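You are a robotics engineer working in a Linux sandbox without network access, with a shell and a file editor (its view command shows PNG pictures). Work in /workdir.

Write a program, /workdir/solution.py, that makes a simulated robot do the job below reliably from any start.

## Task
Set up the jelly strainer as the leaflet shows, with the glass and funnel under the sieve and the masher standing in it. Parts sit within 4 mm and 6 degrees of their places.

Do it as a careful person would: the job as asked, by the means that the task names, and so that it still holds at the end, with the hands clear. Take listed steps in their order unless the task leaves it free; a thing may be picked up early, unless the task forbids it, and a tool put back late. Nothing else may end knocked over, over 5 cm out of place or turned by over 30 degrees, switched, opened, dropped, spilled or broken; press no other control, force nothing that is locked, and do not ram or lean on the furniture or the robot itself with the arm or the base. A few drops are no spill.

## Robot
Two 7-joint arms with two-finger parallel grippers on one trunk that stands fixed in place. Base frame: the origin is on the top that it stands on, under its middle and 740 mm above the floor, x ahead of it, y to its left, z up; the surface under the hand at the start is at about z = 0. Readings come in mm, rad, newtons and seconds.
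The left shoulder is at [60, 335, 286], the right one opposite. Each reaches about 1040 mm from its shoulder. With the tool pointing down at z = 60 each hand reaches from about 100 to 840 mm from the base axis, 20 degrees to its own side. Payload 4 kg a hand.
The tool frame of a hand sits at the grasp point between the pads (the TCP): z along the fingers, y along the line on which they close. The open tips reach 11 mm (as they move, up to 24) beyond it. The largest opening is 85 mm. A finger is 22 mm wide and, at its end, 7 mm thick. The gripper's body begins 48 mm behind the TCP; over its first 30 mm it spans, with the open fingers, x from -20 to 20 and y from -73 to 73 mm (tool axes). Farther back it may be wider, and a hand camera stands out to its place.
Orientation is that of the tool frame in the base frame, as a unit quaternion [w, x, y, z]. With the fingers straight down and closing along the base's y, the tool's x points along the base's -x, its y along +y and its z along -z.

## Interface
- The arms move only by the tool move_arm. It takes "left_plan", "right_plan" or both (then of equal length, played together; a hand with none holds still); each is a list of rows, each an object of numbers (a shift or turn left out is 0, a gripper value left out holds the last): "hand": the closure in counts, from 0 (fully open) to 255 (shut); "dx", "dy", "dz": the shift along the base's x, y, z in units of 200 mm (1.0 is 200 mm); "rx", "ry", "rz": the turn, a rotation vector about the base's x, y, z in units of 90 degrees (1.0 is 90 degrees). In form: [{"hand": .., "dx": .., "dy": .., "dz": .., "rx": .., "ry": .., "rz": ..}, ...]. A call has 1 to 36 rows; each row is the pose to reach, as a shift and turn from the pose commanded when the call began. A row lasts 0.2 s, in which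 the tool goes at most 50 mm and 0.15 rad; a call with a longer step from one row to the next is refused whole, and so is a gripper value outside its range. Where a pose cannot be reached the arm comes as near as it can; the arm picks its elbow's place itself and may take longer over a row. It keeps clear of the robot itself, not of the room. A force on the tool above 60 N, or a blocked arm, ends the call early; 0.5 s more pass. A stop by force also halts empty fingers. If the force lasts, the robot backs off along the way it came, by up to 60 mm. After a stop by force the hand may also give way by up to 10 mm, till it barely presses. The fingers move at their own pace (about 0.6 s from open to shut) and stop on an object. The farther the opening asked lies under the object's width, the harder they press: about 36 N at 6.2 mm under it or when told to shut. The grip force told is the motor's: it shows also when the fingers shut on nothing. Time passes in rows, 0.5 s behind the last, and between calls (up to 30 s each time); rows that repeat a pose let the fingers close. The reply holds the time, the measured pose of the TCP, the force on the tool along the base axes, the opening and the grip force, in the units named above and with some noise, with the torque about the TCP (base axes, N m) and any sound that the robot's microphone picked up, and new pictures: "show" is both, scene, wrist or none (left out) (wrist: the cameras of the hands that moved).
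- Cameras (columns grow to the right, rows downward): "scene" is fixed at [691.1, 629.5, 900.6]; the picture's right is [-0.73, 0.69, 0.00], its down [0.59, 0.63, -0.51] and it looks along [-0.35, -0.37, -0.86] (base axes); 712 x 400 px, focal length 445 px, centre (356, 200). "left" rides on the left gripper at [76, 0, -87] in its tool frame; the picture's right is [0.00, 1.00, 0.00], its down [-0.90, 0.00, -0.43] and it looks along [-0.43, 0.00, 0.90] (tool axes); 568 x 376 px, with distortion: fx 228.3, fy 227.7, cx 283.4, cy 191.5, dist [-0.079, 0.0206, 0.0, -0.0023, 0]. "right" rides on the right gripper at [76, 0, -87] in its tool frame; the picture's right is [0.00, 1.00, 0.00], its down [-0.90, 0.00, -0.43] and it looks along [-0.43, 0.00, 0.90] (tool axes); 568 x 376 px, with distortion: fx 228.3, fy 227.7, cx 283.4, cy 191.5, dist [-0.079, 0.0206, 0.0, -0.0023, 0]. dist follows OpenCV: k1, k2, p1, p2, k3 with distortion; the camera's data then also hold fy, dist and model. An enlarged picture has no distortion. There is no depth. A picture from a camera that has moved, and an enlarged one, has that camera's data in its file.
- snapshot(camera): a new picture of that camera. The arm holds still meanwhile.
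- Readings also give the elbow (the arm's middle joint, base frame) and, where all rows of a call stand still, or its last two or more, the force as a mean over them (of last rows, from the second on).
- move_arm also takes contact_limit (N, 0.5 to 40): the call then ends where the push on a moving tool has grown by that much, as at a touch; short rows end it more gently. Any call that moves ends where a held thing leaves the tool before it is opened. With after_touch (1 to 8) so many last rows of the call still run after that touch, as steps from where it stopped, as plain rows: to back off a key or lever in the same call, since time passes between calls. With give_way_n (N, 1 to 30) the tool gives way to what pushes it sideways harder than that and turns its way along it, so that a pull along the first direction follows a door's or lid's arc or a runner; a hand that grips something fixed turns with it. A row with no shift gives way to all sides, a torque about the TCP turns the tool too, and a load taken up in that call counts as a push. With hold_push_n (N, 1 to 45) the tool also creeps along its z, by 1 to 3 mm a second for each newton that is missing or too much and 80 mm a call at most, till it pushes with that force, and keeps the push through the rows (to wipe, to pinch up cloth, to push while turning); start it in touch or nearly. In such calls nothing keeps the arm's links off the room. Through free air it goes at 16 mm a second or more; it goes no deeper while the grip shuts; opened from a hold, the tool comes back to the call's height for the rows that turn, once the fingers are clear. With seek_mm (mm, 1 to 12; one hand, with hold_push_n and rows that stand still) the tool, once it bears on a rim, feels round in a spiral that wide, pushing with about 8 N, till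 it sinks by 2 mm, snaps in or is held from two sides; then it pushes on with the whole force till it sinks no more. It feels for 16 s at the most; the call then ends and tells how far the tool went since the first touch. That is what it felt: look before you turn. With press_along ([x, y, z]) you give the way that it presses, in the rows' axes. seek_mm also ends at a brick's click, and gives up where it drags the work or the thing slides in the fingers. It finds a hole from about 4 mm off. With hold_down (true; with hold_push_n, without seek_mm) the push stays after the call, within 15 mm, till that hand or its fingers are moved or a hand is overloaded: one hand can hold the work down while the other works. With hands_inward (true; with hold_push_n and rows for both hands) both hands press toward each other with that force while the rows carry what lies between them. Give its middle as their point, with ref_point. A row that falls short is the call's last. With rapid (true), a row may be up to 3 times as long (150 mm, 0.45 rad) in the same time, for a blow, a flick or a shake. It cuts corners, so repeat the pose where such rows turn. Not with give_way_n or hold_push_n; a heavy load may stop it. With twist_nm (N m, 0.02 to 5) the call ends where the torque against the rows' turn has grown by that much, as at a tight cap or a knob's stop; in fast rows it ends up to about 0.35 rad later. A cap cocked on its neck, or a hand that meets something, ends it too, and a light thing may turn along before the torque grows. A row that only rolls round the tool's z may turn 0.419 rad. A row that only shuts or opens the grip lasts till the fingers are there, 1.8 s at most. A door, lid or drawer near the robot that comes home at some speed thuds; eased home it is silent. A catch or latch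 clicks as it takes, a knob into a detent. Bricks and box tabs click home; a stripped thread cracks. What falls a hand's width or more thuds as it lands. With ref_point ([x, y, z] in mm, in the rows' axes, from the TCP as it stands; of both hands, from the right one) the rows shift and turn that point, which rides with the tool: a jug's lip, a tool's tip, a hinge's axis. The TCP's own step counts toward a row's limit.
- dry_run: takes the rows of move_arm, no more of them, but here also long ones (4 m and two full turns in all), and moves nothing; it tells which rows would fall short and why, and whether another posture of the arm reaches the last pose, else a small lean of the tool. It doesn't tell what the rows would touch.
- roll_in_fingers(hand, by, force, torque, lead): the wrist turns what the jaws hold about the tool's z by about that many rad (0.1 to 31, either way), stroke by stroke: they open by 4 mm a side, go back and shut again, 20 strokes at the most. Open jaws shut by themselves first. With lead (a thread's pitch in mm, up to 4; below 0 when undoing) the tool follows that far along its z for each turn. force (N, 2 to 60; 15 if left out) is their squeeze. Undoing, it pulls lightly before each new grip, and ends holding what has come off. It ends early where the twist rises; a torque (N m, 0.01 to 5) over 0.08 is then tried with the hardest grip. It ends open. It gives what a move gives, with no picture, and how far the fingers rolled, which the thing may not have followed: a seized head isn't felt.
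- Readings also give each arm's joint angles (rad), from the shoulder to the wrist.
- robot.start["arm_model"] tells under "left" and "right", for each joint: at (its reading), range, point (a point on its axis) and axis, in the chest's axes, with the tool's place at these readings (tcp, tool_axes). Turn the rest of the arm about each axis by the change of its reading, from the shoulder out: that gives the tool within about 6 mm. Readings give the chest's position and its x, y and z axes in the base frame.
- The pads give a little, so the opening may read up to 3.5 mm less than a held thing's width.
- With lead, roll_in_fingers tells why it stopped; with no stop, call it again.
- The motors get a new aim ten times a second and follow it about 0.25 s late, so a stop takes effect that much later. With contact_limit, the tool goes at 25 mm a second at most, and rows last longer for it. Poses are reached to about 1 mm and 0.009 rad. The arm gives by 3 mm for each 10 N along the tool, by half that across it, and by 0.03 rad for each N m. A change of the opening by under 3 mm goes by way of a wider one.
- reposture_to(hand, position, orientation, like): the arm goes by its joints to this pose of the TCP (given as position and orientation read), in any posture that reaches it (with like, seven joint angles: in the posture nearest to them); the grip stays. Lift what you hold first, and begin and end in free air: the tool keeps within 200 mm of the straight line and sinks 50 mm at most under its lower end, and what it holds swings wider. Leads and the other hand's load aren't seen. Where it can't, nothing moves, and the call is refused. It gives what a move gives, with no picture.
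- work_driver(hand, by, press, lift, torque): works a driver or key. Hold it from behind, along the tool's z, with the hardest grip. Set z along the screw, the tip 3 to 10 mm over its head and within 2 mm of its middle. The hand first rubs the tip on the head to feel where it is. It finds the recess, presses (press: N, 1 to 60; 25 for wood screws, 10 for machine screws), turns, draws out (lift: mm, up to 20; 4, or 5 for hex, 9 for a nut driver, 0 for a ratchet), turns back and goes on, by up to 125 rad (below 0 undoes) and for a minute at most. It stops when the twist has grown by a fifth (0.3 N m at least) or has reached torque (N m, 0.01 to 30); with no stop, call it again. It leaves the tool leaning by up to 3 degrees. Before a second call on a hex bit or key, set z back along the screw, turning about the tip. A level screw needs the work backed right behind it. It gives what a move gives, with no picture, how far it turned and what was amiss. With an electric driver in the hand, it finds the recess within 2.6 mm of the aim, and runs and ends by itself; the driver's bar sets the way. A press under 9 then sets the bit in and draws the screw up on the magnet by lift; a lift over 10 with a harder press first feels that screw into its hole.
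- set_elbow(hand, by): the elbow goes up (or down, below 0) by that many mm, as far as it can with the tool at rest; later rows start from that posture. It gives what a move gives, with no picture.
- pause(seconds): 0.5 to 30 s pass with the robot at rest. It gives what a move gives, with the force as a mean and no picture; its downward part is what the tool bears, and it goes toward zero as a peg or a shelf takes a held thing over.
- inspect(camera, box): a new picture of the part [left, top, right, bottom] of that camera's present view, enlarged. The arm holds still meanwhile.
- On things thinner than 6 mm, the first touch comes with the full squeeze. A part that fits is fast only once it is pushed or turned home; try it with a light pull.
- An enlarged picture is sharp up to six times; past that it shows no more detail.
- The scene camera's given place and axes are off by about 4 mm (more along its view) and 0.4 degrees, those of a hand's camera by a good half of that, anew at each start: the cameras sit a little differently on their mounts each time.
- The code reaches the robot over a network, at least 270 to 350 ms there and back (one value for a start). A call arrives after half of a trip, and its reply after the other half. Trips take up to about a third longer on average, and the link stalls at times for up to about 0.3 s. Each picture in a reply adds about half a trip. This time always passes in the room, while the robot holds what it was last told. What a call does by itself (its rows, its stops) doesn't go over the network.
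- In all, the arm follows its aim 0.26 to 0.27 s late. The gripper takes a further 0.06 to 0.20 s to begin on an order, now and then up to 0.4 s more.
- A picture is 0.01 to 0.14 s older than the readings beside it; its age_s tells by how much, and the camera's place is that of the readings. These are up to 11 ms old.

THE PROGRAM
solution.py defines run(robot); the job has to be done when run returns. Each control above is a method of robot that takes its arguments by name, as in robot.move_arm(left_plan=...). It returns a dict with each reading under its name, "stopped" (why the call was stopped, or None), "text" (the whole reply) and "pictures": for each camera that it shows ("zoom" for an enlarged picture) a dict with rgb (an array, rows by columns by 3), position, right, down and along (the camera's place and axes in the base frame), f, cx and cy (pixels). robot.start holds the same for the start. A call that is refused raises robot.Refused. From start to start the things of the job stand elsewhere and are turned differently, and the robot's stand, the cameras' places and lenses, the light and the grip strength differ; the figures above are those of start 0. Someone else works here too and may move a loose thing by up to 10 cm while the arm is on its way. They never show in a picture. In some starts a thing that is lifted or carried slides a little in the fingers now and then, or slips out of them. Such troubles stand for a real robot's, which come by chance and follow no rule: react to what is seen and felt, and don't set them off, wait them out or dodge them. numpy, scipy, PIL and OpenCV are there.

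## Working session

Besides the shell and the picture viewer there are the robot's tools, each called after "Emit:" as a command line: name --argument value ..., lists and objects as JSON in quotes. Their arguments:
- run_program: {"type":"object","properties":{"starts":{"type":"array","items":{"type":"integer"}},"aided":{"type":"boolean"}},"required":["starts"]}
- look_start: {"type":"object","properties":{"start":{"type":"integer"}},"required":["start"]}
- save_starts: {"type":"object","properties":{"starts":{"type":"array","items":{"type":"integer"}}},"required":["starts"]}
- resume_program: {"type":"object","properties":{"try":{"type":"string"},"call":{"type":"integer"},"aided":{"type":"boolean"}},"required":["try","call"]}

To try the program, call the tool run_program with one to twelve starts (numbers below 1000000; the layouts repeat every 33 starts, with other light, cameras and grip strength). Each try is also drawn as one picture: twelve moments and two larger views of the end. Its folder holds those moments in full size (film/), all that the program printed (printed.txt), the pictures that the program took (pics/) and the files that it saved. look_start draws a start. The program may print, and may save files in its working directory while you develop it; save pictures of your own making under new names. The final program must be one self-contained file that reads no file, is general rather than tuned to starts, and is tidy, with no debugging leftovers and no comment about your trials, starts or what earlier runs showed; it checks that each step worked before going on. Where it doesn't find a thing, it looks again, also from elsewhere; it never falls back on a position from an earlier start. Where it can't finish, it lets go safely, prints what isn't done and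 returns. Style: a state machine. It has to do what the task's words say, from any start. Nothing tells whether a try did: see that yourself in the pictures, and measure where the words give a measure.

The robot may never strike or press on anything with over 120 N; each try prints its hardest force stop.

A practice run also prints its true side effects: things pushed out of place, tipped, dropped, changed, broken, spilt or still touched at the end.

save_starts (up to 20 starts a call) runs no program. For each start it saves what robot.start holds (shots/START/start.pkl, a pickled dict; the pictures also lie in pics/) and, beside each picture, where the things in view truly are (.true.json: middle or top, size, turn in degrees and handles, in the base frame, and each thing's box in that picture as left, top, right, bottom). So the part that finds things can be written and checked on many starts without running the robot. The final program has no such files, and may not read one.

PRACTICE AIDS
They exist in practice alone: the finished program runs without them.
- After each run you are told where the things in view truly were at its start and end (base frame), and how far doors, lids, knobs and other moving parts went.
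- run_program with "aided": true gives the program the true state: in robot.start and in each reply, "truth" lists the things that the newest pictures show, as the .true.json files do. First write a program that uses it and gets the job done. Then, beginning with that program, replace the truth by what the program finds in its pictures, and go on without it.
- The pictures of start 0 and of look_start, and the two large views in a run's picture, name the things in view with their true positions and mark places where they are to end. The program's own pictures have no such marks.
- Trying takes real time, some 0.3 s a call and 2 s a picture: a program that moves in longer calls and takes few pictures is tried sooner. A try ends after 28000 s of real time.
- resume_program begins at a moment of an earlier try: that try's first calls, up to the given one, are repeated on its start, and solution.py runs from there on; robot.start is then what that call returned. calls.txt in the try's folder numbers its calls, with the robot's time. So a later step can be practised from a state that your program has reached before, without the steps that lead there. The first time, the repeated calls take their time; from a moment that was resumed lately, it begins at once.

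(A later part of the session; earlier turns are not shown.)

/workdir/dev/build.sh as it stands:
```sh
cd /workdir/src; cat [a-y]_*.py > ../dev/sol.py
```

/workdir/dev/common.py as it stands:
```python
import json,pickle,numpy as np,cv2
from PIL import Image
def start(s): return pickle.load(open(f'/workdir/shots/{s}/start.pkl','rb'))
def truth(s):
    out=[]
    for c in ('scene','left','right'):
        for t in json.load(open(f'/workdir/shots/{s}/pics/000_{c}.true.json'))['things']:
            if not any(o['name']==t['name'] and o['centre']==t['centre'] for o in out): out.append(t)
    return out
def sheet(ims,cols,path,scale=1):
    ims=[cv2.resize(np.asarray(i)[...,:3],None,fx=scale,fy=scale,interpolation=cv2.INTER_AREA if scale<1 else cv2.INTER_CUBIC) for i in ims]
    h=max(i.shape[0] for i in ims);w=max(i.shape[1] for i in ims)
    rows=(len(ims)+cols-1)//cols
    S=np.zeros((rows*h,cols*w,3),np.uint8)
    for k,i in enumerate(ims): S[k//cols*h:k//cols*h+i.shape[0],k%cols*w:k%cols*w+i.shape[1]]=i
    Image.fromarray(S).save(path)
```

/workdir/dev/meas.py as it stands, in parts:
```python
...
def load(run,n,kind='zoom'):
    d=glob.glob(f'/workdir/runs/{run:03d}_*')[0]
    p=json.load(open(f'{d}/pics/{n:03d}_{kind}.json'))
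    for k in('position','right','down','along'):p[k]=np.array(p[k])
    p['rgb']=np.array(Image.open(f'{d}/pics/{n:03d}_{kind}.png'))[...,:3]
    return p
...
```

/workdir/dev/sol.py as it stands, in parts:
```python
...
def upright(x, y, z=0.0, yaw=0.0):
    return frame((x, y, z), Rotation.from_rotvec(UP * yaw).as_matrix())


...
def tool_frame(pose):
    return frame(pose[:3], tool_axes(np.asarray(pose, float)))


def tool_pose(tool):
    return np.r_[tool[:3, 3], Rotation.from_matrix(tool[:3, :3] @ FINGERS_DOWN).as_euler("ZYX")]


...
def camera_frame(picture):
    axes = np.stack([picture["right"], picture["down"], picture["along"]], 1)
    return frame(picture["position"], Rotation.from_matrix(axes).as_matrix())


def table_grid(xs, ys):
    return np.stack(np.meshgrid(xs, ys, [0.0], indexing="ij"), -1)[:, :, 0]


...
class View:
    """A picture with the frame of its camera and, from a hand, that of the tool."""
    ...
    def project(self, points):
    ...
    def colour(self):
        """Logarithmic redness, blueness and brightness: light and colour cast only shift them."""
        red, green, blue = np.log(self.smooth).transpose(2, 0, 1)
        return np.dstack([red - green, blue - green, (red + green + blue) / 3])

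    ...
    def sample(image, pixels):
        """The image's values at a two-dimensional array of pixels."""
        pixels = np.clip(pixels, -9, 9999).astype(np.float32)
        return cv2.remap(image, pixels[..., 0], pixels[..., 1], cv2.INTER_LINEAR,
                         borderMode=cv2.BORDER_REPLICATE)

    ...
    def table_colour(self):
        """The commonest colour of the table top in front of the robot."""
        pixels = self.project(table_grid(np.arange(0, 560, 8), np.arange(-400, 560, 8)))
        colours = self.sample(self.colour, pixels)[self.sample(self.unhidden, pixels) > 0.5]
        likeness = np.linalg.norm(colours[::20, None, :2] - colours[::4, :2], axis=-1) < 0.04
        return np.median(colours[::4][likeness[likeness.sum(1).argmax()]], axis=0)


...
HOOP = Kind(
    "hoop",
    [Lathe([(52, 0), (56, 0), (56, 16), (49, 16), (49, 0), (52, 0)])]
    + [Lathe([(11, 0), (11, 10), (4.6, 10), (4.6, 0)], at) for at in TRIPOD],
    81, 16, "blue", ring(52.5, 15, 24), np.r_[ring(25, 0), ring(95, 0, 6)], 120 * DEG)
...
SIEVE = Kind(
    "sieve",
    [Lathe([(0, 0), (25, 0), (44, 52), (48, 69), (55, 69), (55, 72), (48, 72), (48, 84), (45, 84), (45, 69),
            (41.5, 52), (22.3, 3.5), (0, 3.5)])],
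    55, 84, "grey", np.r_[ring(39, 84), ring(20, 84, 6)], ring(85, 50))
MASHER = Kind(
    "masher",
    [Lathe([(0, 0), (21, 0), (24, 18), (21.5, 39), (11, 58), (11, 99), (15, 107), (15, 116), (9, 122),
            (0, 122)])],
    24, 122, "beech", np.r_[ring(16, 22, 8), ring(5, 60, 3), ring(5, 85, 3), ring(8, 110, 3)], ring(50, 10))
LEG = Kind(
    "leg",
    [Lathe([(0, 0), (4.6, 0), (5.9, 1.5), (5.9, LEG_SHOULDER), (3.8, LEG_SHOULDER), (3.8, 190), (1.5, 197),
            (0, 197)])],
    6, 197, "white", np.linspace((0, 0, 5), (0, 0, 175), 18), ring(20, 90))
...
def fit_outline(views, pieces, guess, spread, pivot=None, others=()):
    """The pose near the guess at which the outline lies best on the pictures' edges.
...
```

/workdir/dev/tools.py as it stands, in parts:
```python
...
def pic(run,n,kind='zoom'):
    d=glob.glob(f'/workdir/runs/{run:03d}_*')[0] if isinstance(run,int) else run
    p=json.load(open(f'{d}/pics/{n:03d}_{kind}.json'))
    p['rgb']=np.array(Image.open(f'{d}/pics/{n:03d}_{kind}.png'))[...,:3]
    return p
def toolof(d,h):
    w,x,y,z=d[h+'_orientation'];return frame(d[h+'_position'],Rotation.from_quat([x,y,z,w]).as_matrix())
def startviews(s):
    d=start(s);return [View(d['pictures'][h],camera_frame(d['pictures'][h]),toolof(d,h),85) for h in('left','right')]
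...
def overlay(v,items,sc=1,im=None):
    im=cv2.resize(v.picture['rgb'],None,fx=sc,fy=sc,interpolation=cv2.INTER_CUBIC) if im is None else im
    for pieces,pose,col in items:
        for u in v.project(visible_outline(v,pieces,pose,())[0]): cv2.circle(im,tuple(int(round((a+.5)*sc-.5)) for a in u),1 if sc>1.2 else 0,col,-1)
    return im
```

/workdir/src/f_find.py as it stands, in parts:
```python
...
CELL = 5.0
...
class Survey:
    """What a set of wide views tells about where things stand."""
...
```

```bash
cd /workdir/dev && cat > g3.py <<'E'
from tools import *
d=start(10);ims=[]
for h,n,k,op,tcp in(('left',10,LEG,12,(0,0,167)),('right',34,MASHER,29.2,(0,0,105)),('right',55,SIEVE,11.1,(0,-49,90)),('right',77,HOOP,7.2,(0,-52.5,26))):
    M=np.linalg.inv(toolof(d,h))@camera_frame(d['pictures'][h])
    p=pic(5,n);tool=camera_frame(p)@np.linalg.inv(M);v=View(p,tool@M,tool,op)
    g=tool@np.linalg.inv(tool_frame(np.r_[tcp,np.pi if k is HOOP else 0,0,0]))@upright(0,0,0,np.pi/2)
    t=time.time();f=fit_outline([v],k.pieces,g,(4,2,5,.02,.1,.03 if k.period else 0),tool)
    print(k.name,tool_pose(np.linalg.inv(f.pose)@tool)*[1,1,1,57,57,57],f.match,f.points,time.time()-t)
    ims.append(overlay(v,[(k.pieces,f.pose,(0,255,0))],1.5))
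sheet(ims,2,'../v/a.png')
E
python g3.py
```

```text
leg [  1.05  -0.24 171.19 -89.54  -0.41  -0.03] 0.7201760762404147 64 0.0926659107208252
masher [ -1.04   2.63 107.64 -89.54   0.01   0.98] 0.6496550059309331 142 0.14204049110412598
sieve [-49.62   2.56  93.23 -89.54  -0.13   0.3 ] 0.733462198302033 205 0.10010099411010742
hoop [-51.24  -1.4   27.19  88.72   0.63   0.07] 0.7687486502484421 215 0.21375632286071777
```

View /workdir/v/a.png

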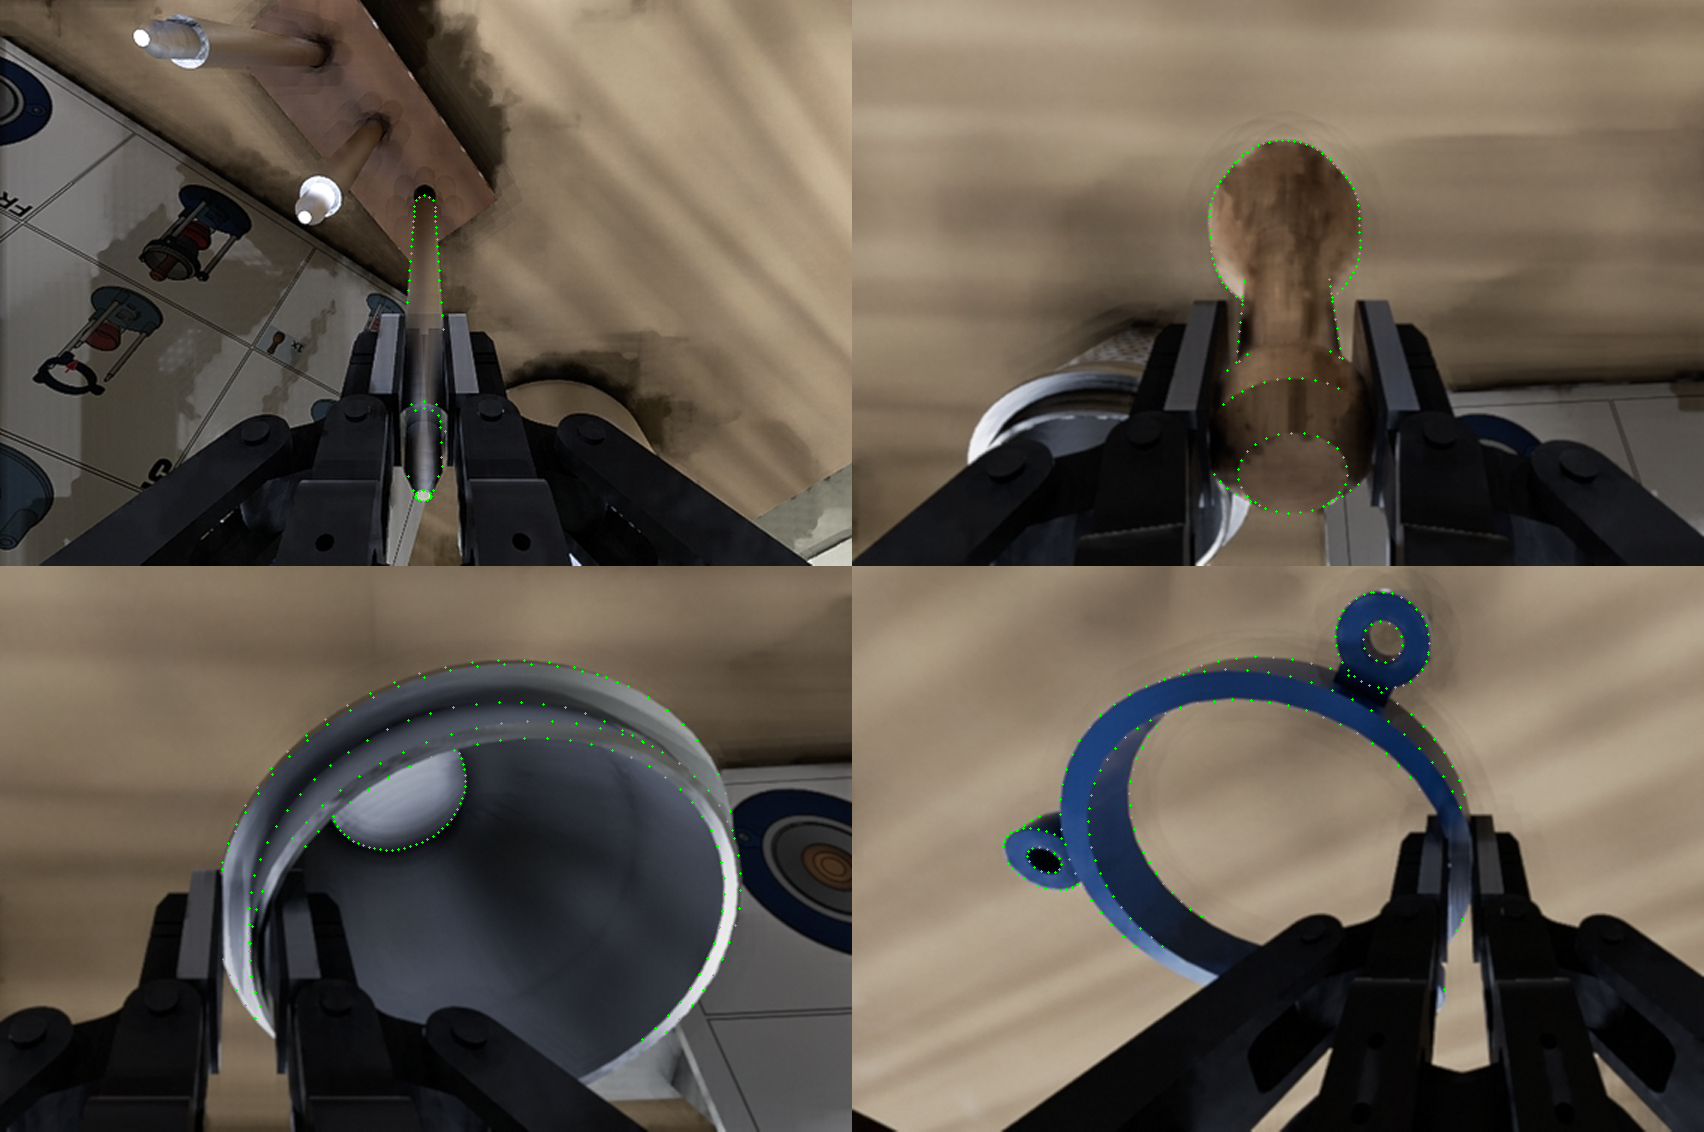

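```bash
cd /workdir && cat >> src/f_find.py <<'E'

    def table_end(self, outward):
        """How far to this side the table meets a wall, or None if none is in sight."""
        strip = table_grid(np.arange(120, 450, CELL), outward * np.arange(200, 1000, CELL))
        seen = wood = np.zeros(strip.shape[:2], bool)
        for view in self.views:
            pixels = view.project(strip)
            shown = view.sample(view.unhidden, pixels) > 0.5
            seen = seen | shown
            wood = wood | shown & (view.sample(view.colour, pixels)[..., 0] > view.table_colour[0] - 0.045)
        seen, wood = (cells.sum(0).reshape(-1, 4).mean(1) * CELL for cells in (seen, wood))
        bands = np.flatnonzero(seen >= 100)
        beyond = bands[bands > bands[wood[bands] > 0.1 * seen[bands]].max(initial=-1)]
        return 200 + 4 * CELL * beyond[0] if len(beyond) >= 3 else None
E
sh dev/build.sh; cd dev; cat > w2.py <<'E'
from tools import *
ims=[]
for s in range(33):
    S=Survey(startviews(s));pan=[t['centre'][1]+185 for t in truth(s) if 'pan' in t['name']]
    print(s,S.table_end(1),S.table_end(-1),pan,end=' | ')
for s in (0,2,3):
    V=startviews(s)+[View(p,camera_frame(p),tool,op) for k,h,p,tool,op in pickle.load(open(f'../runs/007_start{s}/views.pkl','rb')) if k=='wide']
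    S=Survey(V);print(s,S.table_end(1),S.table_end(-1))
    if s==0: ims+=[v.picture['rgb'] for v in V]
sheet(ims,3,'../v/a.png')
E
python w2.py
```

```text
0 None None [] | 1 800.0 None [790.0] | 2 800.0 None [790.0] | 3 460.0 None [390.0] | 4 None 720.0 [590.0] | 5 None None [] | 6 None None [] | 7 760.0 None [] | 8 None None [] | 9 None None [] | 10 900.0 None [890.0] | 11 860.0 None [840.0] | 12 800.0 None [790.0] | 13 None None [590.0] | 14 940.0 None [] | 15 820.0 None [790.0] | 16 None None [790.0] | 17 None None [] | 18 None None [] | 19 None None [690.0] | 20 None None [990.0] | 21 660.0 None [640.0] | 22 None None [] | 23 None None [] | 24 None None [690.0] | 25 None None [] | 26 None None [690.0] | 27 None None [] | 28 None None [] | 29 None None [] | 30 None None [] | 31 None None [] | 32 None None [690.0] | 0 None 680.0
2 800.0 None
3 500.0 None
```

View /workdir/v/a.png

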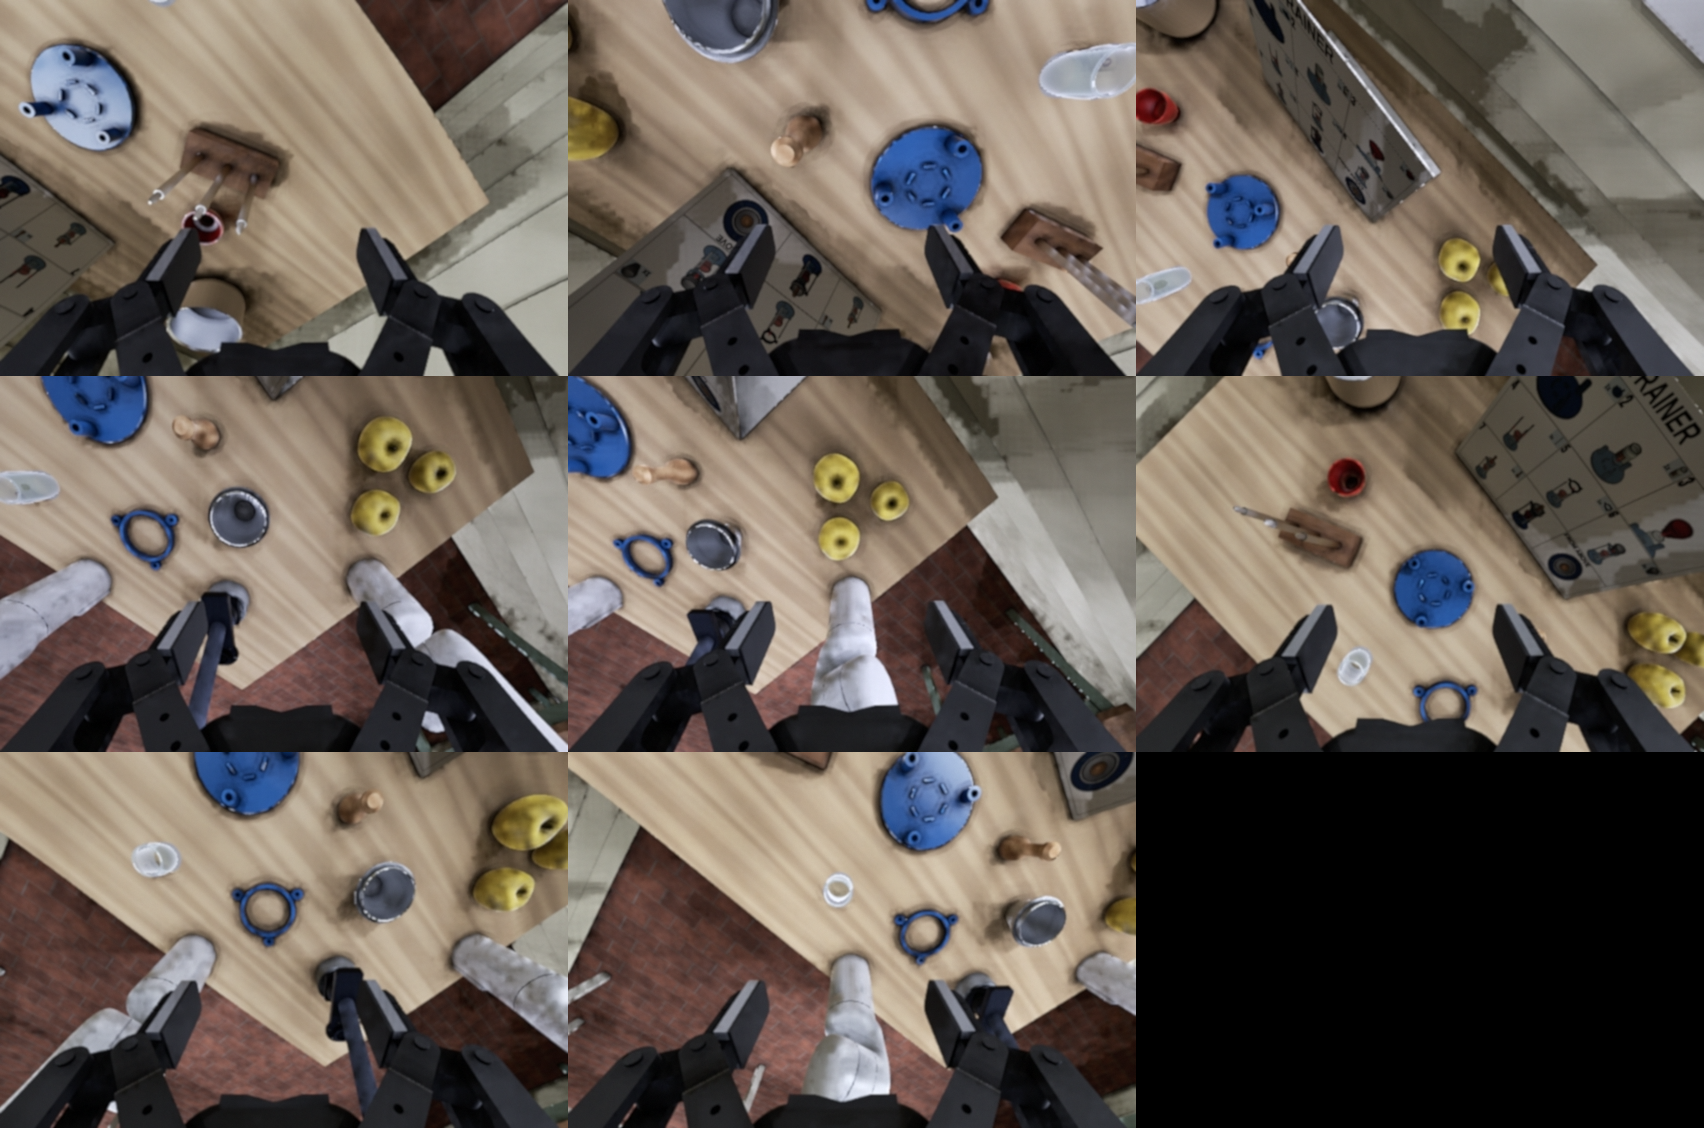

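Emit:
save_starts --starts '[36,69,102,135,168,37,70,46,79,33,66]'

```text
shots/36: start.pkl, pics/000_scene.true.json, pics/000_right.true.json, pics/000_left.true.json
shots/69: start.pkl, pics/000_scene.true.json, pics/000_right.true.json, pics/000_left.true.json
shots/102: start.pkl, pics/000_scene.true.json, pics/000_right.true.json, pics/000_left.true.json
shots/135: start.pkl, pics/000_scene.true.json, pics/000_right.true.json, pics/000_left.true.json
shots/168: start.pkl, pics/000_scene.true.json, pics/000_right.true.json, pics/000_left.true.json
shots/37: start.pkl, pics/000_scene.true.json, pics/000_right.true.json, pics/000_left.true.json
shots/70: start.pkl, pics/000_scene.true.json, pics/000_right.true.json, pics/000_left.true.json
shots/46: start.pkl, pics/000_scene.true.json, pics/000_right.true.json, pics/000_left.true.json
shots/79: start.pkl, pics/000_scene.true.json, pics/000_right.true.json, pics/000_left.true.json
shots/33: start.pkl, pics/000_scene.true.json, pics/000_right.true.json, pics/000_left.true.json
shots/66: start.pkl, pics/000_scene.true.json, pics/000_right.true.json, pics/000_left.true.json
```

```bash
cd /workdir/dev; cat > w3.py <<'E'
from tools import *
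ims=[]
for s in (3,36,69,102,135,168,4,37,70,13,46,79):
    V=startviews(s);S=Survey(V);print(s,S.table_end(1),S.table_end(-1),start(s)['left_position'],start(s)['left_elbow'],[t['centre'] for t in truth(s) if 'foot' in t['name']])
    v=V[0];im=v.picture['rgb'].copy();m=v.colour[...,0]>v.table_colour[0]-.045
    im[m]=im[m]*.7+[60,0,0]
    for u in v.project(table_grid(np.arange(120,451,30),np.arange(200,701,100))).reshape(-1,2): cv2.circle(im,tuple(int(a) for a in u),1,(0,255,0),-1)
    ims.append(im)
sheet(ims,4,'../v/a.png',.75)
E
python w3.py
```

```text
3 460.0 None [373.9, 335.2, 276.1] [174.8, 94.4, 613.2] [[265.0, -291.0, 24.0]]
36 420.0 None [499.1, 335.0, 244.4] [313.0, 84.3, 520.2] [[265.0, -291.0, 24.0]]
69 420.0 None [364.2, 257.7, 390.4] [55.8, 190.0, 681.6] [[265.0, -291.0, 24.0]]
102 420.0 None [364.1, 257.7, 390.4] [55.4, 197.2, 686.5] [[265.0, -291.0, 24.0]]
135 500.0 920.0 [354.9, 442.9, 351.1] [224.3, 157.1, 633.6] [[265.0, -291.0, 24.0]]
168 420.0 None [364.0, 257.6, 390.4] [59.5, 178.8, 675.1] [[265.0, -291.0, 24.0]]
4 None 720.0 [537.3, 81.4, 325.9] [289.4, 273.8, 635.0] [[298.0, -90.0, 24.0]]
37 None None [458.9, 27.3, 371.3] [224.0, 234.7, 662.5] [[298.0, -90.0, 24.0]]
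70 None None [543.3, 14.3, 286.7] [302.0, 214.2, 608.8] [[298.0, -90.0, 24.0]]
13 None None [542.4, 37.8, 280.0] [321.6, 260.0, 607.4] [[357.0, -112.0, 24.0]]
46 None None [458.5, 34.3, 371.1] [212.0, 226.6, 664.2] [[357.0, -112.0, 24.0]]
79 None None [542.7, 28.5, 290.6] [308.4, 234.5, 615.4] [[357.0, -112.0, 24.0]]
```

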